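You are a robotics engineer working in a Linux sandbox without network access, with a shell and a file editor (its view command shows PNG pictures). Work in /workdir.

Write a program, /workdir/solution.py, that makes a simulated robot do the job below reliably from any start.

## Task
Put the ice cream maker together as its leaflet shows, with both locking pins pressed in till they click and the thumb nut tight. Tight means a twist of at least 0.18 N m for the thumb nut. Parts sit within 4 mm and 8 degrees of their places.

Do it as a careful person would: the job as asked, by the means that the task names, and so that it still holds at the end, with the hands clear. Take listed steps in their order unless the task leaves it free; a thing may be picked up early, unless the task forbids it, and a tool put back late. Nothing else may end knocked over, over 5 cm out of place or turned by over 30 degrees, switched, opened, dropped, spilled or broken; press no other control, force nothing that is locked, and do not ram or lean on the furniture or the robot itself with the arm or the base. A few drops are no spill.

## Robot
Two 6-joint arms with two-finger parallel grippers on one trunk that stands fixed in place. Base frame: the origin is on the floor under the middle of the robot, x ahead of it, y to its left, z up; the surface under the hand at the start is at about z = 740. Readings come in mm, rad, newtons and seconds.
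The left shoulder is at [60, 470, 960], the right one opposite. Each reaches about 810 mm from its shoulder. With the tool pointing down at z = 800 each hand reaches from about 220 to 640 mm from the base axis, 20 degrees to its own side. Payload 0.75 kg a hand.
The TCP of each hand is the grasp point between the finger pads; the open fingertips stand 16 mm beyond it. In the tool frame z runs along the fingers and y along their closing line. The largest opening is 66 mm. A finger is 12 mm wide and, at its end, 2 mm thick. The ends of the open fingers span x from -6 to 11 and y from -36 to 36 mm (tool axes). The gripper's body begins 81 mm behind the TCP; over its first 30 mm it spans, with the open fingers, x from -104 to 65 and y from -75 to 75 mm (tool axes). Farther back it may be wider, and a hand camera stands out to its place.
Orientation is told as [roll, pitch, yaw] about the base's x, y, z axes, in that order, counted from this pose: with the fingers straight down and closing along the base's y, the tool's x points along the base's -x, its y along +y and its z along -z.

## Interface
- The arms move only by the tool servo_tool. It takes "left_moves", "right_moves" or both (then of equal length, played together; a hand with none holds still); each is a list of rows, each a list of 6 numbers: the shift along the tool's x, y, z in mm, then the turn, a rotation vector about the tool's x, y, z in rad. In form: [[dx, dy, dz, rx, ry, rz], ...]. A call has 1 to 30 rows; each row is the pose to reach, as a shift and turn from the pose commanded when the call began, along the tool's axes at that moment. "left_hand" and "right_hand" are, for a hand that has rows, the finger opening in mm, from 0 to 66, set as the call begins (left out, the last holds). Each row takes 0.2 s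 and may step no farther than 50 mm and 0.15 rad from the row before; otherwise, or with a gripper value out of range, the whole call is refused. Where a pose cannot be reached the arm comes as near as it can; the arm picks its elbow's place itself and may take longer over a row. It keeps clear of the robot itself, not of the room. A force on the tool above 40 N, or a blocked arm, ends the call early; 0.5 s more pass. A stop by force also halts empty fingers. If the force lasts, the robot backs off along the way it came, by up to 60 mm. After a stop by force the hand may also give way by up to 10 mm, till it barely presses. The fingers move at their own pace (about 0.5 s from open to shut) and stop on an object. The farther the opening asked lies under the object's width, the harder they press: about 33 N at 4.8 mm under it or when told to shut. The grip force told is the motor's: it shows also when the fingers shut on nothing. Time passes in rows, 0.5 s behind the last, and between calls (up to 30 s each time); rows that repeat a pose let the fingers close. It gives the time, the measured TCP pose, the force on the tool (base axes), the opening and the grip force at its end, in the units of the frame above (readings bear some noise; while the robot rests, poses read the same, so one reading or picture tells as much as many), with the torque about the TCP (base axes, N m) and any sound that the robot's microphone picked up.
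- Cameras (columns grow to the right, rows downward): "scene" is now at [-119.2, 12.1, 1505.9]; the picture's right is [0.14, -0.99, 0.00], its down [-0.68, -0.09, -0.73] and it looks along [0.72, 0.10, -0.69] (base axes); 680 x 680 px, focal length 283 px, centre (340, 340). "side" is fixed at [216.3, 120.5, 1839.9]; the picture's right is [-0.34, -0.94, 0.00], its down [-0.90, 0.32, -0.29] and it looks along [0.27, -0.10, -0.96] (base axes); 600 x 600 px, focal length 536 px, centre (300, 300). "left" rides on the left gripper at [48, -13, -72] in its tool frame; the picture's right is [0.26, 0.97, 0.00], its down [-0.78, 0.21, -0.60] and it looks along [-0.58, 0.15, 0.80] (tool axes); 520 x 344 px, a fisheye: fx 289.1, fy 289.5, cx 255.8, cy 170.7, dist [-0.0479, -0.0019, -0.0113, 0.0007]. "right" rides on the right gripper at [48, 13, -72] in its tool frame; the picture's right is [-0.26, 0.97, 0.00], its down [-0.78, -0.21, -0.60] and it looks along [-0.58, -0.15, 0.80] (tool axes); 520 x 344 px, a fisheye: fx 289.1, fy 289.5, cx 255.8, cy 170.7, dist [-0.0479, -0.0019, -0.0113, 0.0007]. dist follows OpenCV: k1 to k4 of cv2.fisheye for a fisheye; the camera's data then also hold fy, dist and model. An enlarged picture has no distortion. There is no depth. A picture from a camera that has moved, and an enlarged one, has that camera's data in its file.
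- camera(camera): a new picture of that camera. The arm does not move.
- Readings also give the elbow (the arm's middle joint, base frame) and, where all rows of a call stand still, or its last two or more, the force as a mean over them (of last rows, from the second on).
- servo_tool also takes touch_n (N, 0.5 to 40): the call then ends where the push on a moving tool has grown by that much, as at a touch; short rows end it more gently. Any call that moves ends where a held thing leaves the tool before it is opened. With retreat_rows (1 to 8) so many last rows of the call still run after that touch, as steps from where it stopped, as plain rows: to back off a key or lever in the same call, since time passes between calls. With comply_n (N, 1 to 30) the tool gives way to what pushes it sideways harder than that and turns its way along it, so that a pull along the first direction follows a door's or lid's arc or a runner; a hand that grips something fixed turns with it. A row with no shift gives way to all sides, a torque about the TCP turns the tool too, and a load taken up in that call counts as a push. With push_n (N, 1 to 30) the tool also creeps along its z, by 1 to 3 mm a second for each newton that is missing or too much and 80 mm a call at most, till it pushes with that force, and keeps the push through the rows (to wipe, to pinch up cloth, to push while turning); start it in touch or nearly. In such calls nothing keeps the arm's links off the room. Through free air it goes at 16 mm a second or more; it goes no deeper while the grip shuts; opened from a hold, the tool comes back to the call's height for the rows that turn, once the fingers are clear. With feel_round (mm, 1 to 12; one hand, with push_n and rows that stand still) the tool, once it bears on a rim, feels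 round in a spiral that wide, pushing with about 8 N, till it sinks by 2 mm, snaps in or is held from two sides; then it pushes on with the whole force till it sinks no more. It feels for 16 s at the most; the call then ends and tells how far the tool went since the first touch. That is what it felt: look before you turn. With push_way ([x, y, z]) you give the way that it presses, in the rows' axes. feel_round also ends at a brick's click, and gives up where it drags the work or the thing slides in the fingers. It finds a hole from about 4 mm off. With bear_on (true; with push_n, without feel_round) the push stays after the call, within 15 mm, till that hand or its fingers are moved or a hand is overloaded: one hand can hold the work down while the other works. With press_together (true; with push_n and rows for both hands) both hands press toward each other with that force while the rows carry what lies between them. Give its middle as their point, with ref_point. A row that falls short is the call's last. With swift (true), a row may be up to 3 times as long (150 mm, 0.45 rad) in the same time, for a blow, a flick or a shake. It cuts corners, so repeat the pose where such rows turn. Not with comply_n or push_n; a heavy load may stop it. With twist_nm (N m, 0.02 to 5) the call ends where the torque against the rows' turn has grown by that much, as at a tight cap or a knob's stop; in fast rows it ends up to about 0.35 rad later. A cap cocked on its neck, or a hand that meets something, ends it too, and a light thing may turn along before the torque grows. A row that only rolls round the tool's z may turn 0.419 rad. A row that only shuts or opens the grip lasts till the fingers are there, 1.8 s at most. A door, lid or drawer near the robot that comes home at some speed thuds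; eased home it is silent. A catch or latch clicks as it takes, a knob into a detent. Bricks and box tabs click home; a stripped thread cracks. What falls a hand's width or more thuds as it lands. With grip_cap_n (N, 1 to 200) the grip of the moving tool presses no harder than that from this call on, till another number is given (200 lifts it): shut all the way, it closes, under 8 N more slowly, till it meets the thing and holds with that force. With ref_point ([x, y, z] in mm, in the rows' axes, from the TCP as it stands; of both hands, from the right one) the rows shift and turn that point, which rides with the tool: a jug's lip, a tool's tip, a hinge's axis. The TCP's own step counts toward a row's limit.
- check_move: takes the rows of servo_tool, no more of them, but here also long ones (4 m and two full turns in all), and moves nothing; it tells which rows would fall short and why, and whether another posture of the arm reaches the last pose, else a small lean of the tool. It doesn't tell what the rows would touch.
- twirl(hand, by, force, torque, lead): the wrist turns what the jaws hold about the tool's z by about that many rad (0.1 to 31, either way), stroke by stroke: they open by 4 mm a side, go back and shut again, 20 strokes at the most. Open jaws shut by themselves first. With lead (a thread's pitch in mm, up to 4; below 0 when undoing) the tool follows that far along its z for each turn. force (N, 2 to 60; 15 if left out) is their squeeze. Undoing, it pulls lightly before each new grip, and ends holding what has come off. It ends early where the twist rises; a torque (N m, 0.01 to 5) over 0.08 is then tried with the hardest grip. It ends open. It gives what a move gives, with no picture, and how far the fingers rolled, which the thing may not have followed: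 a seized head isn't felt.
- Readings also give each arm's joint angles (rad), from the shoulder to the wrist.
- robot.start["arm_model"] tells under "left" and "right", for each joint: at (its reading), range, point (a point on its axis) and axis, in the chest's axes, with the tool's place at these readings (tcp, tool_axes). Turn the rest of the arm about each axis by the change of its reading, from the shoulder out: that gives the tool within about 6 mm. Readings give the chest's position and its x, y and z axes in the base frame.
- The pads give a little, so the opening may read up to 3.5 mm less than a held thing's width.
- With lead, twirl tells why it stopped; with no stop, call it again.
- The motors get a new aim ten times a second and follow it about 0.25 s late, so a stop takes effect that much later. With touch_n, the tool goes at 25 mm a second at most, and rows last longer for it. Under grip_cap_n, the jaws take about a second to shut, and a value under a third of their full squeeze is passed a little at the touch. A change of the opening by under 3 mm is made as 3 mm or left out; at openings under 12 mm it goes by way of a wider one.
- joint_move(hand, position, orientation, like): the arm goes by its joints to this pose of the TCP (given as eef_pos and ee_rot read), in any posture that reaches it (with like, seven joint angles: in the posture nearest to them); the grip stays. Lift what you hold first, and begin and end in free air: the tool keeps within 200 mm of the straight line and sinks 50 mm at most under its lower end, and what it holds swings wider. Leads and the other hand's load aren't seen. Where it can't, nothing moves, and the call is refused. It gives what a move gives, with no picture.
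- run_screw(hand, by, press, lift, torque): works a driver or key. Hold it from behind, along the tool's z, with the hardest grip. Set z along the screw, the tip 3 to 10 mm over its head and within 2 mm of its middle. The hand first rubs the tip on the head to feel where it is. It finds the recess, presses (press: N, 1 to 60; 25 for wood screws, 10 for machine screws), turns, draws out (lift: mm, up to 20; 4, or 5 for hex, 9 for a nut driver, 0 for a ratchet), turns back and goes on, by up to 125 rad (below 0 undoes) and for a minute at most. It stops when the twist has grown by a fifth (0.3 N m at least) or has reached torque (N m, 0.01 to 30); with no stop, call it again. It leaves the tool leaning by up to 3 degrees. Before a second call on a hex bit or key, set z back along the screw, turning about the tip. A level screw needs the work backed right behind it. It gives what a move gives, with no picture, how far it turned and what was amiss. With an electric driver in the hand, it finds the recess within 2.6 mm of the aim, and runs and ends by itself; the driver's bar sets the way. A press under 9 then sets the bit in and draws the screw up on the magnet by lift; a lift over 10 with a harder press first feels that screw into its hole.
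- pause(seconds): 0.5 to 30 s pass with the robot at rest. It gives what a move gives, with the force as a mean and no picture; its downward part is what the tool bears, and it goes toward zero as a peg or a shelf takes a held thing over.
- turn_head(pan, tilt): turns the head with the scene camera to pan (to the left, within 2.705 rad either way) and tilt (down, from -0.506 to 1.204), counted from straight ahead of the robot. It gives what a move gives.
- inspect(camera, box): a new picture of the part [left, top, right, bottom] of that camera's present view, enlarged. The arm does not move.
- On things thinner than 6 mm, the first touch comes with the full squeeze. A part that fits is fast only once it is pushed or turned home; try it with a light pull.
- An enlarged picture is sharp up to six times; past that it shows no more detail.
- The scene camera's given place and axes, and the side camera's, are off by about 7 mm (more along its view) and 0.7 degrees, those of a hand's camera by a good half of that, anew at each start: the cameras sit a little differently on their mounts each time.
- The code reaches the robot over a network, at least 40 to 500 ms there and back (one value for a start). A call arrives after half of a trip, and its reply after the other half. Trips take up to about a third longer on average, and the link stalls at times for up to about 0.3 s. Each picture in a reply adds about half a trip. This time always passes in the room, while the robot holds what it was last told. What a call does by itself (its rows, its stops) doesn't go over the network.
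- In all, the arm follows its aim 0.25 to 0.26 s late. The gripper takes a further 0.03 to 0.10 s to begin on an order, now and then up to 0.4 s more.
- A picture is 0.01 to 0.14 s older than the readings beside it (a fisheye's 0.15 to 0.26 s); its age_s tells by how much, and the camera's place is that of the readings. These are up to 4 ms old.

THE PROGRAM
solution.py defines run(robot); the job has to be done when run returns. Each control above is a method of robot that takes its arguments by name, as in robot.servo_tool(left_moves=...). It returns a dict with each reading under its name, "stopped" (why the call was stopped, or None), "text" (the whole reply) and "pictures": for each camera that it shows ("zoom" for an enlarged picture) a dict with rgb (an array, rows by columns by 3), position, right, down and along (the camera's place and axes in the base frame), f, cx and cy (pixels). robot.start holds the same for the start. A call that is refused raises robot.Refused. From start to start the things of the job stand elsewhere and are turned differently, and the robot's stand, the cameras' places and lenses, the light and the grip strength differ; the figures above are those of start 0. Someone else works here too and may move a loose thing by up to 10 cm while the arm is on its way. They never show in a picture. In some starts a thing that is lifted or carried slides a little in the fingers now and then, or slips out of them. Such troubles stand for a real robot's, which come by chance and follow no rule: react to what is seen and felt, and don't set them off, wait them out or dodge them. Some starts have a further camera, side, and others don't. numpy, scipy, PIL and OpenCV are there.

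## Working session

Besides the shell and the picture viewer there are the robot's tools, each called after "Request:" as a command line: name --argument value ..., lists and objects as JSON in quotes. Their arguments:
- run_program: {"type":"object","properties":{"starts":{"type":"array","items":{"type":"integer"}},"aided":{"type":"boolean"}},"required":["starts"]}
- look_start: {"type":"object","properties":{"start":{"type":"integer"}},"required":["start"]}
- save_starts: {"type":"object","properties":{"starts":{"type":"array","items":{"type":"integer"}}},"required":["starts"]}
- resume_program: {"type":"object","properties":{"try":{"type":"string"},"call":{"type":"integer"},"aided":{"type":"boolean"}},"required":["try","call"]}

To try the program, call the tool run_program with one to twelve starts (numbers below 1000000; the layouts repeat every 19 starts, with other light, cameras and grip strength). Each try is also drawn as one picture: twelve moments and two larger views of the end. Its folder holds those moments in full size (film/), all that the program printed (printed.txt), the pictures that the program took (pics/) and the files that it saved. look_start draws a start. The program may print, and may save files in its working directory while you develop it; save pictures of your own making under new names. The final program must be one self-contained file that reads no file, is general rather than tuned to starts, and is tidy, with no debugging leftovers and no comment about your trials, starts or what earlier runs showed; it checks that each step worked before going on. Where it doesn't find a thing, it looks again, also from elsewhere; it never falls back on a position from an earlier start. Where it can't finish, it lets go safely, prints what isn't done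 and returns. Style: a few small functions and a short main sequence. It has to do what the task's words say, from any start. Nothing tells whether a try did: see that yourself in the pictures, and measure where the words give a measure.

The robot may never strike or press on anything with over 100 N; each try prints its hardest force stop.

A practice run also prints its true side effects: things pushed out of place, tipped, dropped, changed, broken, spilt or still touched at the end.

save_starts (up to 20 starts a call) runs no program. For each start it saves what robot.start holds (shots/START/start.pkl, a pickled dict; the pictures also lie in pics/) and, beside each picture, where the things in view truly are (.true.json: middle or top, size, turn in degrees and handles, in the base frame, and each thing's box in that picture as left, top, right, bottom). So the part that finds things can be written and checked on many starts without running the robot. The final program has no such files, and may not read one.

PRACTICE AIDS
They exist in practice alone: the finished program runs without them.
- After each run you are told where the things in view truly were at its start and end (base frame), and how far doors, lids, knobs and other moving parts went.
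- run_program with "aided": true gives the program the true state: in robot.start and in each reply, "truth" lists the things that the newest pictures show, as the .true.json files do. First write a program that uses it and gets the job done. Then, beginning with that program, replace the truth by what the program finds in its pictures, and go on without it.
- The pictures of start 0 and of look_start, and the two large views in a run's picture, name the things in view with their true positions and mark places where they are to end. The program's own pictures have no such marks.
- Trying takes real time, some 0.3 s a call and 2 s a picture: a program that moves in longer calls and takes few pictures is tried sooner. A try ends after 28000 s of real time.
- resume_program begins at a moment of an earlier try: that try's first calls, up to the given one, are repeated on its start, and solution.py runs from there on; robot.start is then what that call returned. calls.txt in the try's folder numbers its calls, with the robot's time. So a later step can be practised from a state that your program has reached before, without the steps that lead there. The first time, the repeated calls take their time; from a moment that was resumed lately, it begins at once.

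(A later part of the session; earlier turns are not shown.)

```bash
cd /workdir; cat src/f_bench.py
```

```text
# ---------------------------------------------------------------- finding things

GOOD_FIT = 0.5
FARTHEST = 685
PAD = shift(3, 0, 10)
LENS = [0.0007, -0.0113, -0.0019, -0.0479, 1]
WIDE = [100, 0, 420, 240]
UPRIGHT, FALLEN = [(0, 0)], [(0, 12), (90, 8)]
TILTS = {BAR: [(0, 3), (0, 15)], PIN: [(105, 6), (90, 10), (0, 8)], NUT: [(0, 2), (0, 25)]}
NAMES = {TUB: "tub", CAN: "can", PACK: "ice pack", DASHER: "dasher", LID: "lid", BAR: "cross bar", PIN: "locking pin",
         CRANK: "crank", NUT: "thumb nut", PACK_TRAY: "tray", CAN_TRAY: "tray"}
TRAYS = (PACK_TRAY, CAN_TRAY)
ON_TABLE = (TUB, *TRAYS)


def lift_of(shape):
    """How far over the table a shape's lowest point may lie."""
    return 0 if shape in ON_TABLE else 16 if shape is BAR else 7


def resting_poses(shape, tilts, places):
    """Random poses of a shape with its middle over these places; each tilt is a mean and a deviation in degrees."""
    mean, deviation = np.transpose(tilts)[:, rng.integers(len(tilts), size=1000)]
    yaw, spin = rng.uniform(-np.pi, np.pi, 1000), rng.choice(circle(8 if shape is DASHER else 4), 1000)
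    poses = turn(Z, yaw) @ turn(X, rng.normal(mean, deviation) * DEG) @ turn(Z, spin) @ shift(*-shape.middle)
    poses[:, Z, 3] -= at(poses, shape.skin)[..., Z].min(1)
    poses = np.resize(poses, (len(places), 4, 4))
    poses[:, :3, 3] += np.c_[places, TABLE + rng.uniform(-1, lift_of(shape) + 1, len(places))]
    return poses


class Evidence:
    """What one view tells for or against poses of a shape, leaving out what known things cover."""

    def __init__(self, view, shape, known):
        self.view, self.shape, self.into_view = view, shape, inv(view.pose)
        self.edges = shape.edges[np.argsort(shape.rank)[:150]]
        self.blockers = view.blockers + [(part.shape, self.into_view @ part.pose) for part in known]
        grid = np.mgrid[2:view.size[Y]:4, 2:view.size[X]:4][::-1]
        rays = np.c_[(grid.reshape(2, -1).T - view.centre) / view.focus, np.ones(grid[0].size)]
        reach = (view.pose[Z, 3] - TABLE - 13) / np.maximum(-along(view.pose, rays)[:, 2:], 0.1)
        covers = [blocker for blocker in self.blockers if blocker[0] not in TRAYS]
        covered = view.hidden(rays * reach, covers).reshape(grid[0].shape)
        self.free = cv2.dilate(cv2.resize(covered.astype(np.uint8), view.size), np.ones((5, 5))) == 0
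        self.clutter = cv2.blur((1 / (1 + (view.distances / 2) ** 2)).mean(0), (41, 41))
        size = int(3 * shape.radius * view.focus / np.median(reach))
        colours = {name: image * self.free for name, image in colour_maps(view.rgb).items() if name in shape.spots}
        self.colours = {name: image - cv2.blur(image, (size, size)) for name, image in colours.items()}

    def lookup(self, points):
        pixels, inside = self.view.pixels(points)
        column, row = np.moveaxis(np.rint(pixels).astype(int), -1, 0)
        return (row, column), inside & self.free[row, column]

    def of_colour(self, poses):
        support, poses = 0, self.into_view @ poses
        for (name, spots), weight, chance in zip(self.shape.spots.items(), (1, 0.5), (0.3, 0.15)):
            where, free = self.lookup(at(poses, spots))
            support += weight * ((self.colours[name][where] - chance) * free).mean(1)
        return support

    def of_edges(self, poses, blur, count=150):
        agree, shown, points = self.view.agreement(self.edges[:count], self.into_view @ poses, blur)
        where, free = self.lookup(points)
        chance = 0.15 + self.clutter[where] * np.sqrt(blur / 2)
        return ((agree - chance) * shown * free).sum(1) / np.maximum(shown.sum(1), 0.4 * count)

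    def of_fit(self, pose):
        """Up to 1 if the shape fits here, and below 0 if it does not; less if little of it shows."""
        pose = self.into_view @ pose
        quality = self.view.fit(self.shape, pose, np.diag(spread(1.5, 2) ** 2), self.blockers)[-1]
        if quality is None:
            return 0
        shown = self.lookup(outline(self.edges, pose)[0])[1].mean()
        return (quality - 0.55) / 0.45 * min(1, 0.2 + 1.3 * shown)


def detect(views, shape, tilts, known):
    """The pose of a shape that these views speak for most, and how much they do."""
    evidence = [Evidence(view, shape, known) for view in views]
    lift, swing = lift_of(shape), 180 / shape.radius
    step = spread([4, 4, 3], [swing * (tilts != UPRIGHT)] * 2 + [swing])

    def likeliest(places, count):
        poses = resting_poses(shape, tilts, places)
        hints = sum(each.of_colour(poses) if shape.spots else each.of_edges(poses, 10, 30) for each in evidence)
        return poses[np.argsort(-hints)[:count]]

    def score(poses, scale):
        middles, lowest = at(poses, shape.middle), at(poses, shape.skin[::5])[..., Z].min(1)
        clash = sum(np.maximum(0, 2 - part.shape.distance(at(inv(part.pose), middles))) for part in known)
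        clash += np.maximum(0, middles[:, X] - FARTHEST)
        clash += np.maximum(0, abs(lowest - TABLE - lift / 2) - lift / 2 - (10 if shape in ON_TABLE + (PIN,) else 3))
        return sum(0.6 * each.of_colour(poses) + each.of_edges(poses, max(2, 8 * scale)) for each in evidence) - 0.05 * clash

    def steps(count):
        return rng.normal(size=(count, 6)) * step @ adjoint(shift(*shape.middle)).T

    places = rng.uniform([180, -620], [FARTHEST, 620], (100000, 2))
    seen = [view.pixels(at(inv(view.pose), np.c_[places, np.full(len(places), TABLE)]))[1] for view in views]
    places = at(likeliest(places[np.any(seen, 0)], 5000), shape.middle)[:, :2]
    results = []
    while len(places) and len(results) < 8 and not any(support > 0.4 * len(views) for _, support in results):
        pose, value = climb(score, likeliest(rng.normal(places[0], 12, (12000, 2)), 1500), steps, 8)
        results.append((pose, (value + sum(each.of_fit(pose) for each in evidence)) / 2))
        places = places[norm(places - places[0], axis=1) > 25]
    return max(results, key=lambda result: result[1])


# ---------------------------------------------------------------- the work place

ROOM = Shape([block([0, -900, 600], [1000, 900, TABLE], lines="", grain=2000),
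              block([-300, -600, 600], [177, 600, 847], lines="", grain=2000),
              block([725, -330, 600], [1000, 330, 1005], lines="", grain=2000)])
BASE = Shape([tube(75, -130, 60, lines="")])
RAISE = np.array([0, -1, 0, 0, 0.8, 0])


def gripper_points(opening):
    """Points on the gripper, and the room to leave round each: the more, the farther from the tips."""
    points = np.vstack([PALM.skin] + [finger.skin + [0, side * opening / 2, 0] for side, finger in zip((-1, 1), FINGERS)])
    return points, 0.07 * (TIP[0] - points[:, Z])


class Bench:
    """The robot and the things in front of it."""

    def __init__(self, robot):
        self.robot, self.belief, self.parts = robot, Belief(), []
        self.locked, self.missed, self.last_seen, self.tight_strokes = [], [], {}, 0
        self.arms = [Arm(robot, self.belief, name) for name in ("left", "right")]
        self.scene = Body(self.belief, "scene", None, None, given_pose(robot.start["pictures"]["scene"]), spread(7, 0.7))

    @property
    def tub(self):
        return self.parts[0]

    def loose(self, *shapes):
        return [part for part in self.parts if part.shape in shapes and part.parent is None]

    def fitted(self, shape):
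        return [part for part in self.parts if part.shape is shape and part.parent in self.parts]

    def forget(self, part):
        self.parts.remove(part)
        self.last_seen[part.shape] = np.r_[part.pose[:2, 3], TABLE]

    def tilts(self, shape):
        """How a part may lean; one that has been lost may have fallen over."""
        return TILTS.get(shape, UPRIGHT) + FALLEN * (shape in self.last_seen)

    def window(self, camera, points):
        """The box in a camera's picture that holds these points."""
        lens, points = self.robot.start["pictures"][camera.name], at(inv(camera.pose), points)
        angle = np.arctan2(norm(points[:, :2], axis=1), points[:, Z]).clip(0, 1.2)
        radius = angle * np.polyval(LENS, angle ** 2) if "dist" in lens else np.tan(angle)
        pixels = unit(points[:, :2]) * radius[:, None] * lens["f"] + [lens["cx"], lens["cy"]]
        size = np.array(lens["rgb"].shape[1::-1])
        half = np.clip(np.ptp(pixels, axis=0).max() / 2 + 5, size[X] / 12, 125 if "dist" in lens else 300)
        middle = np.clip((pixels.min(0) + pixels.max(0)) / 2, half, size - half)
        return np.r_[middle - half, middle + half].astype(int).tolist()

    def look(self, camera, points=None, keep=False):
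        """A view of these points, or a wide one. One to keep stays of use after the camera has moved."""
        box = WIDE if points is None else self.window(camera, points)
        picture = self.robot.inspect(camera=camera.name, box=box)["pictures"]["zoom"]
        for arm in self.arms:
            if camera is arm.camera:
                arm.joints = arm.solve(given_pose(picture) @ inv(arm.mount))
        if keep:
            camera = Body(self.belief, camera.name, parent=camera)
            camera.attach(None)
        view = View(picture, camera)
        view.blockers = [(shape, inv(view.pose) @ pose) for arm in self.arms for shape, pose in arm.blockers()
                         if shape in FINGERS or arm.name != camera.name]
        return view

    def track(self, view, body, slip=None):
        """Corrects the estimates by where the view shows a body. Gives the quality of the fit.

        A slip is an unseen move, as for Body.loosen, that is allowed for if it explains the view better.
        A view from below shows too little of the tub for that.
        """
        expected, slopes = self.belief.relation(body, view.camera)
        cover = slopes @ self.belief.cover @ slopes.T + np.diag(spread(0.2, 0.2) ** 2)
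        others = [(part.shape, inv(view.pose) @ part.pose) for part in self.parts if part is not body]
        others += [blocker for blocker in view.blockers if blocker[0] is not body.shape]
        *fit, quality = view.fit(body.shape, expected, cover, others)
        if slip and quality is not None and quality < 0.8 and (view.pose[Z, Z] < 0 or body.shape not in ON_TABLE):
            *wider, better = view.fit(body.shape, expected, cover + body.doubt(*slip), others)
            if better > max(quality + 0.12, GOOD_FIT + 0.1):
                fit, quality = wider, better
                body.loosen(*slip)
        if quality and quality > GOOD_FIT:
            self.belief.update(body, view.camera, *fit)
        return quality

    def slip(self, part):
        """How a part may move unseen: in the fingers, on the table, or where it sits."""
        for arm in self.arms:
            if part is arm.load:
                return spread([4, 1, 4], [2, 8, 2]), arm.hand.pose @ PAD
        if part.shape in ON_TABLE:
            return spread([8, 8, 0], [0, 0, 4]), part.pose
        if part.shape is DASHER and self.fitted(BAR):
            return spread(1, [0.2, 0.2, 8]), part.pose
        if part.shape is BAR and part.parent:
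            return spread([4, 3, 1], 1), part.pose
        tilt = 10 if part.shape in TILTS and not part.parent else 3
        return spread(3, [tilt, tilt, 8]), shift(*at(part.pose, part.shape.middle))

    def watch(self, cameras, parts, points, doubt=0.1):
        """Looks at these points and corrects the parts' poses. Gives each part's best fit."""
        slips = [self.slip(part) for part in parts]
        for part, (deviations, about) in zip(parts, slips):
            part.loosen((0.1 if part.shape in ON_TABLE else doubt) * deviations, about)
        views = [self.look(camera, points) for camera in cameras]
        fits = np.max([[self.track(view, *each) or 0 for each in zip(parts, slips)] for view in views], 0)
        for arm in self.arms:
            if arm.load is parts[-1] and fits[-1] < GOOD_FIT:
                fits[-1] = self.regain(arm, views)
        return fits

    def regain(self, arm, views):
        """Finds the part in a hand anew after it has slid or swung far. Gives its best fit."""
        def score(poses, scale):
            return sum(each.of_edges(poses, max(2, 10 * scale)) for each in evidence)

        part, pad = arm.load, arm.hand.pose @ PAD
        evidence = [Evidence(view, part.shape, []) for view in views]
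        cover = part.doubt(spread([10, 1, 10], [2, 14, 2]), pad) + part.doubt(spread(0, [0, 0, 20]), shift(*pad[:3, 3]))
        pose, _ = climb(score, part.pose @ exp(draw(cover, 6000)), lambda count: 0.4 * draw(cover, count), 10)
        if sum(each.of_fit(pose) for each in evidence) > 0.3:
            part.put(pose, arm.hand, spread(2, 3), shift(*at(pose, part.shape.middle)))
        return max(self.track(view, part) or 0 for view in views)

    def find(self, shape, views):
        """Adds a part of this shape that the views show and that is not known yet; None if there is none."""
        pose, support = detect(views, shape, self.tilts(shape), self.parts)
        if support < 0.15 * len(views) + (0 if shape in ON_TABLE else 0.1):
            return None
        part = Body(self.belief, NAMES[shape], shape)
        self.lay(part, pose)
        self.parts.append(part)
        for view in views:
            self.track(view, part)
        return part

    def square_up(self, tray, views):
        """Turns a tray by the quarter turns that suit the views best."""
        evidence = [Evidence(view, tray.shape, [part for part in self.parts if part is not tray]) for view in views]
        best = np.argmax([sum(each.of_fit(pose) for each in evidence) for pose in tray.pose @ SQUARE])
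        if best:
            self.lay(tray, tray.pose @ SQUARE[best])
            for view in views:
                self.track(view, tray)

    def relocate(self, thing):
        """Finds the tub or a tray anew if it is no longer where it was."""
        view = self.look(self.scene, around(at(thing.pose, thing.shape.middle), 240))
        if (self.track(view, thing, self.slip(thing)) or 1) < GOOD_FIT:
            others = [part for part in self.loose(*NAMES) if part is not thing]
            pose, support = detect([view], thing.shape, UPRIGHT, others)
            if support > 0.25:
                self.lay(thing, min(pose @ ENDS[:1 + (thing is self.tub)], key=lambda each: norm(each - thing.pose)))
                self.track(view, thing)

    def lay(self, part, pose):
        """Takes a part to lie at about this pose."""
        tilt = 0.2 if self.tilts(part.shape) == UPRIGHT else 8
        if part.shape in ON_TABLE:
            pose = shift(*pose[:2, 3], TABLE) @ turn(Z, heading_of(pose))
        deviations = spread([10, 10, 0.3] if part.shape in ON_TABLE else 4, [tilt, tilt, 4])
        part.put(pose, None, deviations, shift(*at(pose, part.shape.middle)))

    def clearance(self, poses, points, margins, skip=None):
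        """For each pose, the least room that these points have, riding on it, beyond their margins."""
        points = at(poses, points)
        room = ROOM.distance(points)
        things = [(part.shape, part.pose) for part in self.parts if not part.rides_on(skip)]
        for shape, pose in things + [(BASE, arm.shoulder) for arm in self.arms]:
            local = at(inv(pose), points)
            near = ((local > shape.low - 25) & (local < shape.high + 25)).all(-1)
            room[near] = np.minimum(room[near], shape.distance(local[near]))
        return (room - margins).min(-1)

    def travel(self, arm, pose, opening=None):
        """Takes the hand to a pose by the joints, raised on the way as far as need be."""
        points, margins = gripper_points(max(arm.opening, opening or 0))
        if arm.load:
            points = np.vstack([points, at(arm.load.local, arm.load.shape.skin)])
            margins = np.r_[margins, np.zeros(len(arm.load.shape.skin))]
        start, end, best = arm.joints, arm.joints_for(pose), (np.inf, None)
        for up, down in sorted(itertools.product((0, 0.1, 0.2, 0.35, 0.55), repeat=2), key=sum):
            if up + down >= best[0]:
                break
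            path = arm.subdivide(np.array([start, start + up * RAISE, end + down * RAISE, end]), 36, 0.11)
            hands = arm.chain(np.array([(path[:-1] + path[1:]) / 2, path[1:]]) + arm.error(end))[-1].reshape(-1, 4, 4)
            wanted = np.min([norm(hands[:, :3, 3] - place[:3, 3], axis=1) for place in (arm.hand.pose, pose)], 0) / 4
            lack = np.maximum(0, np.minimum(wanted, 18) - self.clearance(hands, points, margins, arm.load))
            best = min(best, (up + down + 0.1 * lack.max(), path[1:]), key=lambda option: option[0])
        arm.move(best[1], opening, 0.7)

    def park(self, arm):
        if not arm.parked():
            self.travel(arm, arm.rest_pose())

    def upper_arm_first(self):
        """The arms in the order in which they can leave without meeting."""
        return sorted(self.arms, key=lambda arm: -at(arm.hand.pose, [0, 0, -WRIST])[Z])

    def make_way(self, working):
        for arm in self.upper_arm_first():
            if arm is not working:
                self.park(arm)

    def nearest_arm(self, pose):
        return min(self.arms, key=lambda arm: apart(pose, arm.shoulder))

    def survey(self, arm, target, heading, distance):
        """A wide view of a point from as straight above as the arm can, the hand turned to this heading."""
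        poses = exp(rng.normal(size=(3000, 6)) * spread(0, [22, 22, 6])) @ turn(Z, heading) @ DOWN
        rays = along(poses @ arm.mount, unit(np.array([0, -0.3, 1])))
        poses[:, :3, 3] = target - distance * rays - at(poses, arm.mount[:3, 3])
        costs = strain(arm.solve(poses)) + 4 * rays[:, Z] + np.maximum(0, 985 - poses[:, Z, 3]) / 5
        self.travel(arm, poses[np.argmin(costs + np.maximum(0, poses[:, X, 3] - 580) / 10)], 66)
        view = self.look(arm.camera, keep=True)
        for thing in self.loose(*ON_TABLE):
            self.track(view, thing)
        return view
```

```bash
cd /workdir; cat src/c_pictures.py src/d_belief.py
```

```text
# ---------------------------------------------------------------- pictures

DIRECTIONS = 12


def ramp(value, start, end):
    return np.clip((value - start) / (end - start), 0, 1)


def peaks(image, width):
    """By how much things up to this many pixels wide stand out."""
    return cv2.morphologyEx(image, cv2.MORPH_TOPHAT, np.ones((width, width)))


def colour_maps(rgb):
    r, g, b = np.moveaxis(cv2.GaussianBlur(rgb.astype(np.float32) + 5, (0, 0), 1), 2, 0)
    return {"blue": ramp(b / r, 1.2, 1.6),
            "red": ramp(g / r, 0.66, 0.54) * ramp(b / g, 0.6, 0.8),
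            "grey": ramp(b / r, 0.68, 0.82) * ramp(b / r, 1.6, 1.35),
            "black": ramp(r, 110, 80) * ramp(b / r, 0.6, 0.8) * ramp(g / r, 1.45, 1.25),
            "steel": ramp(peaks(np.minimum(b / r, 0.85), 25), 0.08, 0.22),
            "brass": ramp(peaks(-np.minimum(b / g, 0.7), 51), 0.08, 0.18) * ramp(b / g, 0.6, 0.5)}


def edge_distances(image):
    """For each direction, how far each pixel is from an edge that faces that way."""
    dx, dy = (cv2.Sobel(image, cv2.CV_32F, *order) / 8 for order in ((1, 0), (0, 1)))
    facing = np.arctan2(2 * (dx * dy).sum(2), (dx * dx - dy * dy).sum(2)) / 2
    strength = 1000 * np.sqrt((dx * dx + dy * dy).sum(2))
    edges = cv2.Canny(*[(strength * f(facing)).astype(np.int16) for f in (np.cos, np.sin)], 130, 260, L2gradient=True)
    others = [(edges == 0) | (np.cos(2 * facing - angle) < np.cos(32 * DEG)) for angle in circle(DIRECTIONS)]
    return np.array([cv2.distanceTransform(other.astype(np.uint8), cv2.DIST_L2, 3) for other in others])


def given_pose(picture):
    pose = shift(*picture["position"])
    axes = np.transpose([picture["right"], picture["down"], picture["along"]])
    pose[:3, :3] = Rotation.from_matrix(axes).as_matrix()
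    return pose


def outline(edges, poses):
    """Edge points and tangents as a camera sees them at these poses, and which face the camera."""
    point, tangent, face_a, face_b, radius = np.split(edges, [3, 6, 9, 12], 1)
    eye = inv(poses)[..., :3, 3]
    front_a, front_b = (eye @ face.T > (point * face).sum(1) for face in (face_a, face_b))
    rounded = radius[:, 0] > 0
    out = np.cross(tangent[rounded], eye[..., None, :] - point[rounded])
    near = np.minimum(radius[rounded] / norm(out, axis=-1, keepdims=True), 1)
    out, toward = unit(out), unit(np.cross(out, tangent[rounded]))
    out *= np.sign((out * (face_a + face_b)[rounded]).sum(-1, keepdims=True))
    points = at(poses, point)
    points[..., rounded, :] += along(poses, (out * np.sqrt(1 - near ** 2) + toward * near) * radius[rounded])
    return points, along(poses, tangent), np.where(rounded, front_a != front_b, front_a | front_b)


def climb(score, poses, steps, rounds=6):
    """The best pose that a random search finds, from these poses on; steps draws changes."""
    for k in range(rounds):
        best = poses[np.argsort(-score(poses, 0.7 ** k))[:max(4, len(poses) // 30)]]
        changes = exp(steps(20 * len(best)) * 0.75 ** k)
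        poses = np.concatenate([best, np.repeat(best, 20, 0) @ changes])
    scores = score(poses, 0.7 ** rounds)
    return poses[scores.argmax()], scores.max()


class View:
    """An enlarged picture. Points and poses in its methods are in the camera's own axes."""

    def __init__(self, picture, camera):
        self.camera, self.rgb = camera, picture["rgb"]
        self.focus, self.centre = picture["f"], np.array([picture["cx"], picture["cy"]]) - 0.5
        self.size = np.array(self.rgb.shape[1::-1])
        self.image = cv2.GaussianBlur(np.sqrt(self.rgb.astype(np.float32) + 4), (0, 0), 1)
        self.distances, self.blockers = edge_distances(self.image), []

    @property
    def pose(self):
        return self.camera.pose

    def pixels(self, points):
        """Where points show, and whether that is within the picture."""
        pixels = points[..., :2] / np.maximum(points[..., 2:], 1) * self.focus + self.centre
        clipped = np.clip(pixels, 3, self.size - 4)
        return clipped, (clipped == pixels).all(-1) & (points[..., Z] > 15)

    def directions(self, points, tangents):
        depth = np.maximum(points[..., 2:], 1)
        return (tangents[..., :2] - points[..., :2] / depth * tangents[..., 2:]) * self.focus / depth

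    def hidden(self, points, blockers):
        hidden = np.zeros(len(points), bool)
        for shape, pose in blockers:
            hidden |= shape.hides(inv(pose)[:3, 3], at(inv(pose), points))
        return hidden

    def visible_edges(self, shape, pose, blockers, most):
        """Edge rows that show, about 5 pixels apart or else thinned to the given number."""
        points, tangents, shown = outline(shape.edges, pose)
        crowding = shape.rank / (norm(self.directions(points, tangents), axis=1) * EDGE_STEP / 5 + 1e-9)
        rows = np.flatnonzero(shown & (crowding < 1) & self.pixels(points)[1])
        rows = rows[np.argsort(crowding[rows])][:4 * most]
        points = points[rows]
        hidden = self.hidden(points, [(shape, pose)]) | self.hidden(points - 3 * unit(points), blockers)
        return shape.edges[rows[~hidden][:most]]

    def agreement(self, edges, poses, blur):
        """How well each edge point lies on an edge of the picture, whether it shows, and where."""
        points, tangents, shown = outline(edges, poses)
        pixels, inside = self.pixels(points)
        way = self.directions(points, tangents)
        facing = np.rint(np.arctan2(way[..., 0], -way[..., 1]) * DIRECTIONS / np.pi).astype(int) % DIRECTIONS
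        column, row = np.moveaxis(np.rint(pixels).astype(int), -1, 0)
        return 1 / (1 + (self.distances[facing, row, column] / blur) ** 2), shown & inside, points

    def nearest_edges(self, pixels, normals, reach):
        """The offset along each normal to the likeliest edge, and a weight for it."""
        offsets = np.arange(-2 * np.ceil(reach) - 2, 2 * np.ceil(reach) + 3)
        profile = 0
        for side in (-2, 0, 2):
            grid = (pixels + side * normals[:, ::-1] * [-1, 1])[:, None] + offsets[:, None] * normals[:, None]
            profile += cv2.remap(self.image, grid.astype(np.float32), None, cv2.INTER_LINEAR, None, cv2.BORDER_REPLICATE)
        slope, offsets = norm(profile[:, 2:] - profile[:, :-2], axis=2) / 6, offsets[2:-2]
        before, here, after = slope[:, :-2], slope[:, 1:-1], slope[:, 2:]
        weights = ((here >= before) & (here > after)) * here ** 2 / (here ** 2 + 0.2 ** 2)
        best = np.arange(len(pixels)), np.argmax(weights * np.exp(-0.5 * (offsets / reach) ** 2), 1)
        bend = np.minimum((before - 2 * here + after)[best], -1e-6)
        return offsets[best[1]] + np.clip(0.5 * (before - after)[best] / bend, -0.5, 0.5), weights[best]

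    def search(self, edges, pose, cover):
        """The pose, likely under this covariance, at which the edges agree best with the picture."""
        def score(poses, scale):
            agree, shown, _ = self.agreement(edges, poses, max(1.5, blur * scale))
            changes = inv(pose) @ poses
            changes = np.c_[changes[:, :3, 3], Rotation.from_matrix(changes[:, :3, :3]).as_rotvec()]
            return (agree * shown).mean(1) - 0.006 * (changes @ sureness * changes).sum(1)

        sureness = inv(cover)
        scatter = self.pixels(at(pose @ exp(draw(cover, 30)), edges[:, :3]))[0].std(0).mean()
        blur, count = np.clip(scatter / 3, 1.5, 8), int(np.clip(300 * scatter, 300, 4000))
        return climb(score, pose @ exp(1.3 * draw(cover, count)), lambda n: 0.4 * draw(cover, n))[0]

    def fit(self, shape, expected, cover, blockers):
        """A shape's pose near the expected one: pose, information matrix and vector, and quality.

        The quality is the share of its edge points that lie on edges; None if too few would show.
        """
        edges = self.visible_edges(shape, expected, blockers, 120)
        if len(edges) < 20:
            return expected, None, None, None
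        pose = self.search(edges, expected, cover)
        for reach in (3, 2, 1.5, 1.5, 1.2):
            edges = self.visible_edges(shape, pose, blockers, 400) if reach >= 2 else edges
            if len(edges) < 15:
                return expected, None, None, 0
            points, tangents, _ = outline(edges, pose)
            normals = unit(self.directions(points, tangents))[:, ::-1] * [-1, 1]
            offsets, found = self.nearest_edges(self.pixels(points)[0], normals, reach)
            pull = np.c_[normals, -(normals * points[:, :2]).sum(1) / points[:, Z]] * self.focus / points[:, 2:]
            slopes = np.c_[pull, np.cross(points, pull)] @ adjoint(pose)
            weights = found / (1 + (offsets / reach) ** 2) ** 2 / (0.6 + len(edges) / 150)
            matrix, vector, last = slopes.T * weights @ slopes, slopes.T @ (weights * offsets), pose
            pose = pose @ exp(np.linalg.solve(matrix + inv(cover), vector + inv(cover) @ log(inv(pose) @ expected)))
        tolerance = max(1.2, 0.3 * self.focus / norm(pose[:3, 3]))
        return last, matrix, vector, np.mean((found > 0.25) & (abs(offsets) < tolerance))


# ---------------------------------------------------------------- what is known

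class Belief:
    """The joint covariance of all estimates."""

    def __init__(self):
        self.cover, self.estimates = np.zeros((0, 0)), []

    def enrol(self, estimate, deviations):
        old = len(self.cover)
        self.cover = np.pad(self.cover, (0, len(deviations)))
        self.cover[old:, old:] = np.diag(np.square(deviations))
        self.estimates.append(estimate)
        return slice(old, len(self.cover))

    def relation(self, body, camera):
        """A body's pose in another's axes, and how it changes with the estimates."""
        return inv(camera.pose) @ body.pose, adjoint(inv(body.pose)) @ (body.slopes() - camera.slopes())

    def update(self, body, camera, seen, matrix, vector):
        """Takes in a measured pose of a body, given with its information matrix and vector."""
        centred = adjoint(shift(*body.shape.middle))
        model_error = centred @ np.diag(spread(0.1, 0.1) ** 2) @ centred.T
        matrix, vector = (np.linalg.solve(np.eye(6) + matrix @ model_error, x) for x in (matrix, vector))
        done = np.zeros(len(self.cover))
        for _ in range(3):
            expected, slopes = self.relation(body, camera)
            gain = self.cover @ slopes.T @ inv(np.eye(6) + matrix @ slopes @ self.cover @ slopes.T)
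            step = gain @ (vector + matrix @ (slopes @ done - log(inv(seen) @ expected))) - done
            for estimate in self.estimates:
                estimate.correct(step[estimate.slot])
            done += step
        self.cover -= gain @ matrix @ slopes @ self.cover
        self.cover = (self.cover + self.cover.T) / 2


class Body:
    """A part, hand or camera, with an uncertain pose on its parent (None is the room)."""

    def __init__(self, belief, name, shape=None, parent=None, local=EYE, deviations=np.zeros(6)):
        self.belief, self.name, self.shape, self.parent, self.local = belief, name, shape, parent, local
        self.slot = belief.enrol(self, deviations)

    @property
    def pose(self):
        return self.parent.pose @ self.local if self.parent else self.local

    def rides_on(self, other):
        return self is other or (isinstance(self.parent, Body) and self.parent.rides_on(other))

    def slopes(self):
        """How the pose changes with the estimates, in the room's axes."""
        slopes = self.parent.slopes() if self.parent else np.zeros((6, len(self.belief.cover)))
        slopes[:, self.slot] += adjoint(self.pose)
        return slopes

    def correct(self, change):
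        self.local = self.local @ exp(change)

    def doubt(self, deviations, about=None):
        """The covariance of an unseen move that is given along the axes of the pose `about`."""
        mapping = np.eye(6) if about is None else adjoint(inv(self.pose) @ about)
        return mapping * np.square(deviations) @ mapping.T

    def loosen(self, deviations, about=None):
        self.belief.cover[self.slot, self.slot] += self.doubt(deviations, about)

    def fade(self, share):
        self.belief.cover[self.slot] *= share
        self.belief.cover[:, self.slot] *= share

    def put(self, pose, parent, deviations, about=None):
        """Starts afresh at this pose."""
        self.parent, self.local = parent, inv(parent.pose) @ pose if parent else pose
        self.fade(0)
        self.loosen(deviations, about)

    def attach(self, parent):
        """From now on it moves with this parent."""
        pose, slopes = self.pose, self.slopes() - (parent.slopes() if parent else 0)
        mapping = np.eye(len(self.belief.cover))
        mapping[self.slot] = adjoint(inv(pose)) @ slopes
        self.belief.cover = mapping @ self.belief.cover @ mapping.T
        self.parent, self.local = parent, inv(parent.pose) @ pose if parent else pose
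```

```bash
cd /workdir; cat src/e_arm.py; cat tools/dev.py; cat e1.py; cat t19.py; cat tools/sh.sh
```

```text
# ---------------------------------------------------------------- arms

UPPER, LOWER, WRIST, BEND = 305.85, 300, 199.8, 0.19596
LOWEST = np.array([-2.2, -1.7, 0.5, -2.3, 0.3, -2.95])
HIGHEST = np.array([2.2, 1.2, 2.8, 2.3, 2.1, 2.95])
DOWN = turn(Y, np.pi)
ROLL = np.eye(6)[5]
SAG = np.array([0, 0.02, 0.3, 0, 0, 0]) * DEG
LAGS = np.array([[-0.19, -0.2, -0.26, -0.2, -0.3, -0.2], [0.19, 1.8, 0.75, 0.3, 0.58, 0.33]]) * DEG
STIFFNESS = 1000 * np.array([300, 280, 550, 300, 400, 50])


def orientation(angles):
    return exp(np.r_[0, 0, 0, Rotation.from_euler("xyz", angles).as_rotvec()]) @ DOWN


def leeway(joints):
    return np.minimum(joints - LOWEST, HIGHEST - joints)


def strain(joints):
    """A cost for joint angles near their limits, and a prohibitive one beyond them."""
    room = leeway(joints)
    return (np.exp(-np.maximum(room, 0) / [0.1, 0.1, 0.25, 0.3, 0.2, 0.1]) + 100 * (room < 0)).sum(-1)


def line(start, end, step):
    """Poses on the straight way to the end, at most this far apart."""
    change = log(inv(start) @ end)
    count = int(max(norm(change[:3]), 250 * norm(change[3:])) / step) + 1
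    return start @ exp(np.outer(np.arange(1, count + 1) / count, change))


class Arm:
    """One arm: its kinematics with the estimated errors of its joints, and its moves."""

    def __init__(self, robot, belief, name):
        self.robot, self.belief, self.name = robot, belief, name
        self.side = 1 if name == "left" else -1
        self.shoulder = shift(60, 470 * self.side, 960)
        self.errors = np.r_[np.zeros(6), SAG]
        self.slot = belief.enrol(self, np.array([1, 1, 1.5, 2, 2, 2.5, 0, 0.05, 0.1, 0.3, 0.3, 0]) * DEG)
        self.hand = Body(belief, name, PALM, self)
        self.fingers = [Body(belief, "finger", shape, self.hand) for shape in FINGERS]
        self.joints, self.lags = np.zeros(6), LAGS.copy()
        self.load, self.unloaded_lags, self.clicked = None, None, False
        self.read(robot.start)
        self.command = self.joints
        self.mount = inv(self.chain(self.joints)[-1]) @ given_pose(robot.start["pictures"][name])
        self.camera = Body(belief, name, None, self.hand, self.mount, spread(3.5, 0.35))

    def chain(self, joints):
        """The poses of the six joints and of the tool."""
        base, lift, elbow, twist, wrist, roll = np.moveaxis(joints, -1, 0)
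        poses = [self.shoulder @ turn(Z, base)]
        for step in (turn(Y, lift + BEND), shift(z=UPPER) @ turn(Y, elbow - BEND), shift(z=LOWER) @ turn(Z, twist),
                     turn(Y, wrist), turn(Z, roll), shift(z=WRIST)):
            poses.append(poses[-1] @ step)
        return np.array(poses)

    def solve(self, poses):
        """The joint angles for tool poses; those out of reach get a stretched elbow."""
        wrist = at(inv(self.shoulder) @ poses, [0, 0, -WRIST])
        x, y, z = np.moveaxis(wrist, -1, 0)
        elbow = np.arccos(np.clip((x * x + y * y + z * z - UPPER ** 2 - LOWER ** 2) / (2 * UPPER * LOWER), -1, 1))
        lift = np.arctan2(np.hypot(x, y), z) - np.arctan2(LOWER * np.sin(elbow), UPPER + LOWER * np.cos(elbow))
        base = np.arctan2(y, x)
        rest = turn(Y, -lift - elbow) @ turn(Z, -base) @ poses
        return np.stack([base, lift - BEND, elbow + BEND, np.arctan2(rest[..., Y, Z], rest[..., X, Z]),
                         np.arccos(np.clip(rest[..., Z, Z], -1, 1)), np.arctan2(rest[..., Z, Y], -rest[..., Z, X])], -1)

    def axes(self, joints):
        """For each joint, the small change of the tool's pose that turning it makes."""
        poses = self.chain(joints)[:6]
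        axes = poses[range(6), :3, [Z, Y, Y, Z, Y, Z]]
        return np.c_[np.cross(poses[:, :3, 3], axes), axes].T

    def torques(self, joints):
        """Roughly what the arm's weight puts on each joint, in N m."""
        poses, axes = self.chain(joints), self.axes(joints)
        masses = ((2, 0.8, poses[2, :3, 3]), (3, 0.6, poses[3, :3, 3]), (6, 0.65, at(poses[6], [0, 0, -105])))
        return sum(-0.00981 * kg * (np.arange(6) < carriers) * (axes[Z] + np.cross(axes[3:].T, place)[:, Z])
                   for carriers, kg, place in masses)

    def error(self, joints):
        return self.errors[:6] + self.errors[6:] * self.torques(joints)

    @property
    def pose(self):
        return self.chain(self.joints + self.error(self.joints))[-1]

    def slopes(self):
        slopes, axes = np.zeros((6, len(self.belief.cover))), self.axes(self.joints + self.error(self.joints))
        slopes[:, self.slot] = np.c_[axes, axes * self.torques(self.joints)]
        return slopes

    def correct(self, change):
        self.errors = self.errors + change

    def read(self, reply):
        """Takes in the readings after a move. What the joints' errors leave unexplained changes with it."""
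        joints = self.solve(shift(*reply[self.name + "_eef_pos"]) @ orientation(reply[self.name + "_ee_rot"]))
        share = np.exp(-norm(joints - self.joints) / 0.6 - 0.03)
        self.hand.local = exp(share * log(self.hand.local))
        self.hand.fade(share)
        self.hand.loosen(spread(0.7, 0.15) * np.sqrt(1 - share ** 2))
        self.joints, self.opening = joints, reply[self.name + "_gripper_width"]
        for side, finger in zip((-1, 1), self.fingers):
            finger.put(self.hand.pose @ shift(y=side * self.opening / 2), self.hand, spread(0.25, 0.1))

    def blockers(self):
        return [(body.shape, body.pose) for body in [self.hand] + self.fingers] + [(FOREARM, self.chain(self.joints)[3])]

    def subdivide(self, path, mm, rad):
        """The path of joint angles, filled in so that no step of the tool is over these."""
        tools, finer = self.chain(path)[-1], [path[0]]
        for start, end, step in zip(path, path[1:], inv(tools[:-1]) @ tools[1:]):
            count = int(max(norm(step[:3, 3]) / mm, norm(log(step)[3:]) / rad, abs(end - start).max() / 0.2)) + 1
            finer.extend(np.linspace(start, end, count + 1)[1:])
        return path if len(finer) == len(path) else self.subdivide(np.array(finer), 1.1 * mm, 1.1 * rad)

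    def call(self, control, **arguments):
        try:
            reply = getattr(self.robot, control)(**arguments)
        except self.robot.Refused as refusal:
            raise Trouble(f"the {self.name} arm refused: {refusal}")
        self.read(reply)
        self.clicked |= "snap" in str(reply.get("heard"))
        return reply

    def play(self, rows, command, **options):
        """Plays rows of the tool that end at these joint angles."""
        reply = self.call("servo_tool", **{self.name + "_moves": rows.tolist()}, **options)
        self.command = self.joints if reply["stopped"] else command
        if reply["stopped"]:
            raise Trouble(f"the {self.name} arm stopped: {reply['stopped']}")
        return reply

    def send(self, commands, opening=None):
        """Commands these joint angles in turn."""
        commands = self.subdivide(np.vstack([self.command, commands]), 40, 0.12)[1:]
        options = {} if opening is None else {self.name + "_hand": float(opening)}
        while len(commands):
            rows = np.array([log(pose) for pose in inv(self.chain(self.command)[-1]) @ self.chain(commands[:30])[-1]])
            count = 1 + np.argmax(np.r_[norm(np.diff(rows[:, 3:], axis=0), axis=1), 1] > 0.149)
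            reply, commands = self.play(rows[:count], commands[count - 1], **options), commands[count:]
        return reply

    def move(self, path, opening=None, learn=0.6):
        """Takes the joints along a path. Each is commanded ahead by the lag that friction gives it,
        and left slack at the end. In free air, a share of what they miss by is learnt as lag."""
        slack, half = self.lags.mean(0), (self.lags[0] - self.lags[1]) / 2
        reached, way, commands = self.joints, np.zeros(6), []
        for joints in path:
            moves = abs(joints - reached) > 0.03 * DEG
            way = np.where(moves, np.sign(joints - reached), way)
            if not commands and len(path) > 1:
                commands.append(reached - slack - way * half)
            reached = np.where(moves, joints, reached)
            commands.append(reached - slack - way * half)
        reply = self.send(commands + commands[-1:] * 2 + [reached - slack], opening)
        if self.load and self.opening < 1:
            raise Trouble(f"the {self.load.name} has slipped out")
        if norm((self.chain(self.joints) - self.chain(reached))[-1, :3, 3]) > 26:
            raise Trouble(f"the {self.name} arm is held back")
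        shares = np.where([way > 0, way < 0], 1, 0.6) * abs(way)
        lags = self.lags + learn * shares * np.clip(self.joints - reached, -2 * DEG, 2 * DEG)
        self.lags = LAGS + np.clip(lags - LAGS, -2.5 * DEG, 2.5 * DEG)
        return reply

    def joints_for(self, pose):
        """The readings at which the hand truly has this pose."""
        joints = self.solve(pose @ inv(self.hand.local))
        return joints - self.error(joints)

    def go(self, pose, step=12, opening=None, learn=0.4):
        return self.move([self.joints_for(each) for each in line(self.hand.pose, pose, step)], opening, learn)

    def home_in(self, pose):
        """Goes to a pose again and again till the hand is near enough, unless it stays far off."""
        for near, far in zip((1.8, 1.6, 1.8, 2.2, 2.6, 2.6, 3, 3.5), (np.inf, 14, 9, 9, 7, 7, 7, 0)):
            miss = norm((self.hand.pose - pose)[:3, 3])
            if miss < near:
                return
            if miss > far:
                break
            self.go(pose, 7, learn=0.5)
        raise Trouble(f"the {self.name} hand does not get to its place")

    def grip(self, opening):
        return self.send([self.command] * 3, opening)

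    def roll(self, angle):
        """Turns the last joint alone to this angle. Gives the twist against it at the end, in N m."""
        calls = 1 + int(abs(angle - self.command[5]) / 2.8)
        by = (angle - self.command[5]) / calls
        shares = np.r_[np.linspace(0, 1, 2 + int(abs(by) / 0.3))[1:], 1, 1]
        for _ in range(calls):
            reply = self.play(np.outer(shares, by * ROLL), self.command + by * ROLL)
        return -self.chain(self.joints)[-1][:3, Z] @ reply[self.name + "_ft_torque"]

    def bear(self, joints, force, tip=(0, 0, 0)):
        """Bears straight down with a point of the hand. Each joint is commanded beyond its angle
        by what it gives way, so that nothing pushes sideways."""
        axes = self.axes(joints)
        gives = -force * (axes[Z] + np.cross(axes[3:].T, at(self.hand.pose, tip))[:, Z]) / STIFFNESS
        self.send([joints - self.lags.mean(0) + gives] * 4)

    def press(self, end, tip):
        """Bears down ever harder towards the end pose, till something snaps in."""
        trim = np.zeros(6)
        for force in range(6, 64, 3):
            aim = self.joints_for(shift(z=at(self.hand.pose - end, tip)[Z]) @ end)
            trim += 0.5 * (aim - self.joints) * (force > 6)
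            if not self.clicked:
                self.bear(aim + trim, force, tip)

    def rest_pose(self):
        return shift(300, 560 * self.side, 1080) @ DOWN

    def parked(self):
        return norm((self.hand.pose - self.rest_pose())[:3, 3]) < 50

    def reset(self):
        """Goes to rest by the joints, which also makes the commanded pose known."""
        pose = self.rest_pose()
        self.call("joint_move", hand=self.name, position=pose[:3, 3].tolist(), orientation=[0, 0, 0])
        self.command, self.lags = self.solve(pose), LAGS.copy()


# ---- development hooks
import pickle as _pk, time as _time, io as _io, os as _os, traceback as _tb
np.set_printoptions(precision=2,suppress=True,linewidth=200)
_T0=_time.time();_LOG=open('log.txt','w');_N={'call':0,'pic':0,'clock':0};_REC=[];_TRU={};_TN={TUB:'ice cream tub',CAN:'cream can',PACK:'ice pack',DASHER:'dasher',LID:'cream can lid',BAR:'cross bar',PIN:'locking pin',CRANK:'hand crank',NUT:'thumb nut',PACK_TRAY:'ice pack tray',CAN_TRAY:'cream can tray'};_TR=[]
def note(*a,show=False):
    s=' '.join('%.2f'%x if isinstance(x,(float,np.floating)) else str(x) for x in a)
    _LOG.write('[%d %.0f %.0f] %s\n'%(_N['call'],_N['clock'],_time.time()-_T0,s));_LOG.flush()
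    if show: print(s)
def d6(T): return log(T)*[1,1,1,57.3,57.3,57.3]
class Spy:
    def __init__(s,r): s.r=r;s.start=r.start;s.Refused=r.Refused;s.truth=r.start.get('truth')
    def __getattr__(s,k):
        def f(**kw):
            r=getattr(s.r,k)(**kw);_N['call']+=1;_N['clock']=r.get('clock',_N['clock'])
            if 'truth' in r: s.truth=r['truth'];_TRU.update({n:[(t.get('centre'),t.get('yaw'),t.get('tilt')) for t in r['truth'] if t['name']==n] for n in {t['name'] for t in r['truth']}})
            if k=='inspect': _N['pic']+=1
            q=dict(r);q['pictures']={n:{**p,'rgb':cv2.imencode('.png',p['rgb'])[1]} for n,p in r.get('pictures',{}).items()};_REC.append((k,kw,q))
            if r.get('stopped') or k not in('servo_tool','inspect','joint_move') or any(w in r['text'] for w in('heard',)):
                note('TEXT',k,[l for l in r['text'].split('\n') if not l.startswith(('left_','right_','chest','head','clock','truth'))][:6])
            return r
        return f
_track=Bench.track
def _t(self,view,body,*a):
    p0=inv(view.pose)@body.pose;q=_track(self,view,body,*a)
    if q is not None:
        p=inv(view.pose)@body.pose;c=shift(*body.shape.middle)
        note('  pic',view.n,view.camera.name,'f%d'%view.focus,body.name,float(q),d6(inv(p0@c)@p@c).round(1))
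        B=[(x.shape,inv(view.pose)@x.pose) for x in self.parts if x is not body]+[b for b in view.blockers if b[0] is not body.shape]
        E=view.visible_edges(body.shape,p,B,400);_TR.append((view.n,view.camera.name,_SN[body.shape],q,p,[(_SN[a],c) for a,c in B]))
        for u in view.pixels(outline(E,p)[0])[0] if len(E) else []: cv2.circle(view.im,tuple(int(x) for x in u*8),7,(0,255,0) if q>GOOD_FIT else (255,0,255),-1,cv2.LINE_AA,3)
    cv2.imwrite('v%03d.jpg'%view.n,view.im[...,::-1],[1,90]);return q
Bench.track=_t
_look=Bench.look
def _l(self,*a,**k):
    v=_look(self,*a,**k);v.n=_N['pic'];v.im=v.rgb.copy();return v
Bench.look=_l
_move=Arm.move
def _m(self,path,*a,**k):
    r=_move(self,path,*a,**k);T=self.chain(path[-1])[-1];H=self.chain(self.joints)[-1]
    note('  move',self.name,len(path),self.hand.pose[:3,3].round(),'err',(H-T)[:3,3].round(1),'w',self.opening);return r
Arm.move=_m
_grip=Arm.grip
def _g(self,o):
    r=_grip(self,o);note('grip',self.name,o,self.opening,r[self.name+'_grip_force'],r[self.name+'_ft_force']);return r
Arm.grip=_g
_detect=detect
def detect(views,shape,*a):
    t=_time.time();p,s=_detect(views,shape,*a);note('detect',NAMES[shape],len(views),float(s),at(p,shape.middle).round(),'tilt',round(np.degrees(np.arccos(min(1,p[2,2])))),'%.1fs'%(_time.time()-t));return p,s
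_plan=Plan.__init__
def _pl(s,bench,arm,part,goals,rise,*a):
    t=_time.time();_plan(s,bench,arm,part,goals,rise,*a);g=s.grasp
    note('plan',arm.name,part.name,part.pose[:3,3].round(),'cost',float(s.cost),'w',g.width,g.opening,'pitch',round(np.degrees(np.arccos(-g.pose[2,2]))),'q',arm.solve(part.pose@g.pose).round(1),arm.solve(s.goal@g.pose).round(1),'%.1fs'%(_time.time()-t))
Plan.__init__=_pl
_roll=Arm.roll
def _r(s,a):
    r=_roll(s,a);note('  roll',float(a),float(r),s.joints[5],s.opening,s.hand.pose[:3,3].round(1));return r
Arm.roll=_r
def _wrap(cls,name,post):
    f=getattr(cls,name)
    def g(self,*a,**k):
        try: r=f(self,*a,**k)
        except Trouble as t: note('TROUBLE in',name,t);raise
        post(self,r,a);return r
    setattr(cls,name,g)
def _true(p):
    c=_TRU.get(_TN[p.shape]);m=at(p.pose,p.shape.middle)
    if not c: return ''
    x=min(c,key=lambda x:norm(m-x[0]));return 'TRUE %s est-true %s'%(x,(m-x[0]).round(1))
_sight=sight
def sight(b,plan,r):
    _sight(b,plan,r);note('SIGHT',plan.part.name,'tilt',round(np.degrees(np.arccos(min(1,plan.part.pose[2,2])))),_true(plan.part))
_fish=fish_out
def fish_out(*a): note('FISH OUT',show=True);return _fish(*a)
def _off(s): return d6(inv(s.base.pose@s.seat)@s.part.pose).round(1)
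_wrap(Insertion,'look',lambda s,r,a:note('LOOK',s.part.name,_off(s),'base',d6(inv(s.bench.parts[0].pose)@s.base.pose if s.base.parent else s.base.pose).round(1),'hand',d6(inv(DOWN)@s.part.local).round(1) if s.arm.load else '',_true(s.part)))
_wrap(Insertion,'aim',lambda s,r,a:note('AIM',s.part.name,a,_off(s)))
_wrap(Insertion,'sink',lambda s,r,a:note('SINK',s.part.name,a,r,_off(s)))
_wrap(Insertion,'rub',lambda s,r,a:note('RUB',s.part.name,a,r,_off(s)))
_wrap(Insertion,'settle',lambda s,r,a:note('SEATED',s.part.name,_off(s)))
_TI=Trouble.__init__
def _ti(s,*a): note('Trouble:',*a);_TI(s,*a)
Trouble.__init__=_ti
_SH={k:v for k,v in list(globals().items()) if isinstance(v,Shape)};_SH.update(F0=FINGERS[0],F1=FINGERS[1])
_SN={v:k for k,v in _SH.items()}
class _P(_pk.Pickler):
    def persistent_id(s,o):
        if isinstance(o,Spy): return 'robot'
        if isinstance(o,Shape): return [k for k,v in _SH.items() if v is o][0]
        if isinstance(o,type) and globals().get(o.__name__) is o: return 'class '+o.__name__
def checkpoint(name,state):
    with open('ck_%s.pkl'%name,'wb') as f: _P(f,2).dump(state)
    note('CHECKPOINT',name,'call',_N['call']+_N.get('base',0))
def restore(path,robot):
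    class U(_pk.Unpickler):
        def persistent_load(s,k): return robot if k=='robot' else globals()[k[6:]] if k.startswith('class ') else _SH[k]
    robot.start=_pk.load(open(_os.path.dirname(path)+'/rec.pkl','rb'))[0]
    tag='CHECKPOINT '+_os.path.basename(path)[3:-4]+' ';_N['base']=int([l for l in open(_os.path.dirname(path)+'/log.txt') if tag in l][0].split()[-1])
    return U(open(path,'rb')).load()
def txt(r): return [l[:400] for l in r['text'].split('\n') if not l.startswith(('left','right_','right j','chest','head','truth','clock'))]
def tru(robot,name): return [(t['centre'],t['yaw'],t['tilt']) for t in robot.truth or [] if t['name']==name]
def one(b,shape): return [p for p in b.parts if p.shape is shape][0]
def guarded(main):
    def run(robot):
        robot=Spy(robot);t=_time.time()
        try: main(robot)
        except Exception: note(_tb.format_exc()[-500:],show=True)
        note('calls',_N['call'],'pics',_N['pic'],'clock',_N['clock'],'real %.0f'%(_time.time()-t),show=True)
        _pk.dump((robot.start,_REC),open('rec.pkl','wb'));_pk.dump(_TR,open('tracks.pkl','wb'))
    return run
_undone=undone;_draw=draw_near;_recover=recover;_put=put_aside
def draw_near(b):
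    n=sum(p.parent is not None for p in b.parts)+len(b.locked);checkpoint('%d_%d'%(n,_N['call']+_N.get('base',0)),b);_draw(b)
def recover(b):
    print('  at call',_N['call']+_N.get('base',0));checkpoint('trouble_%d'%(_N['call']+_N.get('base',0)),b);_recover(b)
def put_aside(b,arm,g): note('PUT ASIDE',arm.load.name,show=True);_put(b,arm,g)
def go_on(bench,most=10):
    for _ in range(most):
        try: return assemble(bench)
        except Trouble as trouble:
            print("Trying again:", trouble);recover(bench)
    print("Not fitted:", ", ".join(undone(bench)))
def resume(name,robot):
    b=restore('/workdir/runs/'+name,robot)
    for k,v in dict(locked=[],missed=[],last_seen={}).items(): b.__dict__.setdefault(k,v)
    for a in b.arms: a.__dict__.setdefault('clicked',False)
    return b
@guarded
def run(robot):
    go_on(Bench(robot))
from t3 import *
import glob
SH={k:v for k,v in vars(sol).items() if isinstance(v,Shape)};SH.update(F0=FINGERS[0],F1=FINGERS[1])
out=[]
for s in (171,193,200,207):
    R='runs/037_start%d'%s;st,rec=pickle.load(open(R+'/rec.pkl','rb'));TR=pickle.load(open(R+'/tracks.pkl','rb'))
    pics=[r[2]['pictures']['zoom'] for r in rec if r[0]=='inspect'];T=[t for t in TR if t[2]=='PIN' and t[3]>0.5 and t[1]!='scene' and t[4][2,3]<135]
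    los=np.array([np.degrees(np.arccos(-unit(t[4][:3,3])@t[4][:3,2])) for t in T])
    for want in (30,45,90):
        t=T[np.argmin(abs(los-want)-20*np.array([t[3] for t in T]))]
        p=pics[t[0]-1];p={**p,'rgb':cv2.imdecode(p['rgb'],1)};v=View(p,None);B=[(SH[a],c) for a,c in t[5]]
        pose,_,_,q=v.fit(PIN,t[4],np.diag(spread(1,2)**2),B)
        c=v.pixels(at(pose,[0,0,20]))[0];h=22*v.focus/pose[2,3]*1.2;k=400/(2*h)
        M=np.array([[k,0,-k*(c[0]-h)],[0,k,-k*(c[1]-h)]]);im=cv2.warpAffine(p['rgb'],M,(400,400),flags=cv2.INTER_CUBIC)
        for u in v.pixels(outline(v.visible_edges(PIN,pose,B,400),pose)[0])[0][::2]: cv2.circle(im,tuple(int(x*8) for x in M@np.r_[u,1]),7,(0,255,0),-1,cv2.LINE_AA,3)
        cv2.putText(im,'%d %.2f>%.2f'%(s,t[3],q),(3,15),0,0.5,(255,255,0));out.append(im)
cv2.imwrite('/tmp/a.png',np.vstack([np.hstack(out[i:i+3]) for i in range(0,len(out),3)])[...,::-1])
show(){ awk -v a=$2 -v b=$3 '{c=substr($1,2)+0} c>=a && c<=b' /workdir/runs/*_start$1/log.txt | sed 's/np.float64//g; s/\([0-9]\.[0-9]\)[0-9]\{3,\}/\1/g; s/  */ /g; s/^\[\([0-9]*\) [0-9]* [0-9]*\]/\1/' | cut -c1-${4:-220}; }
```

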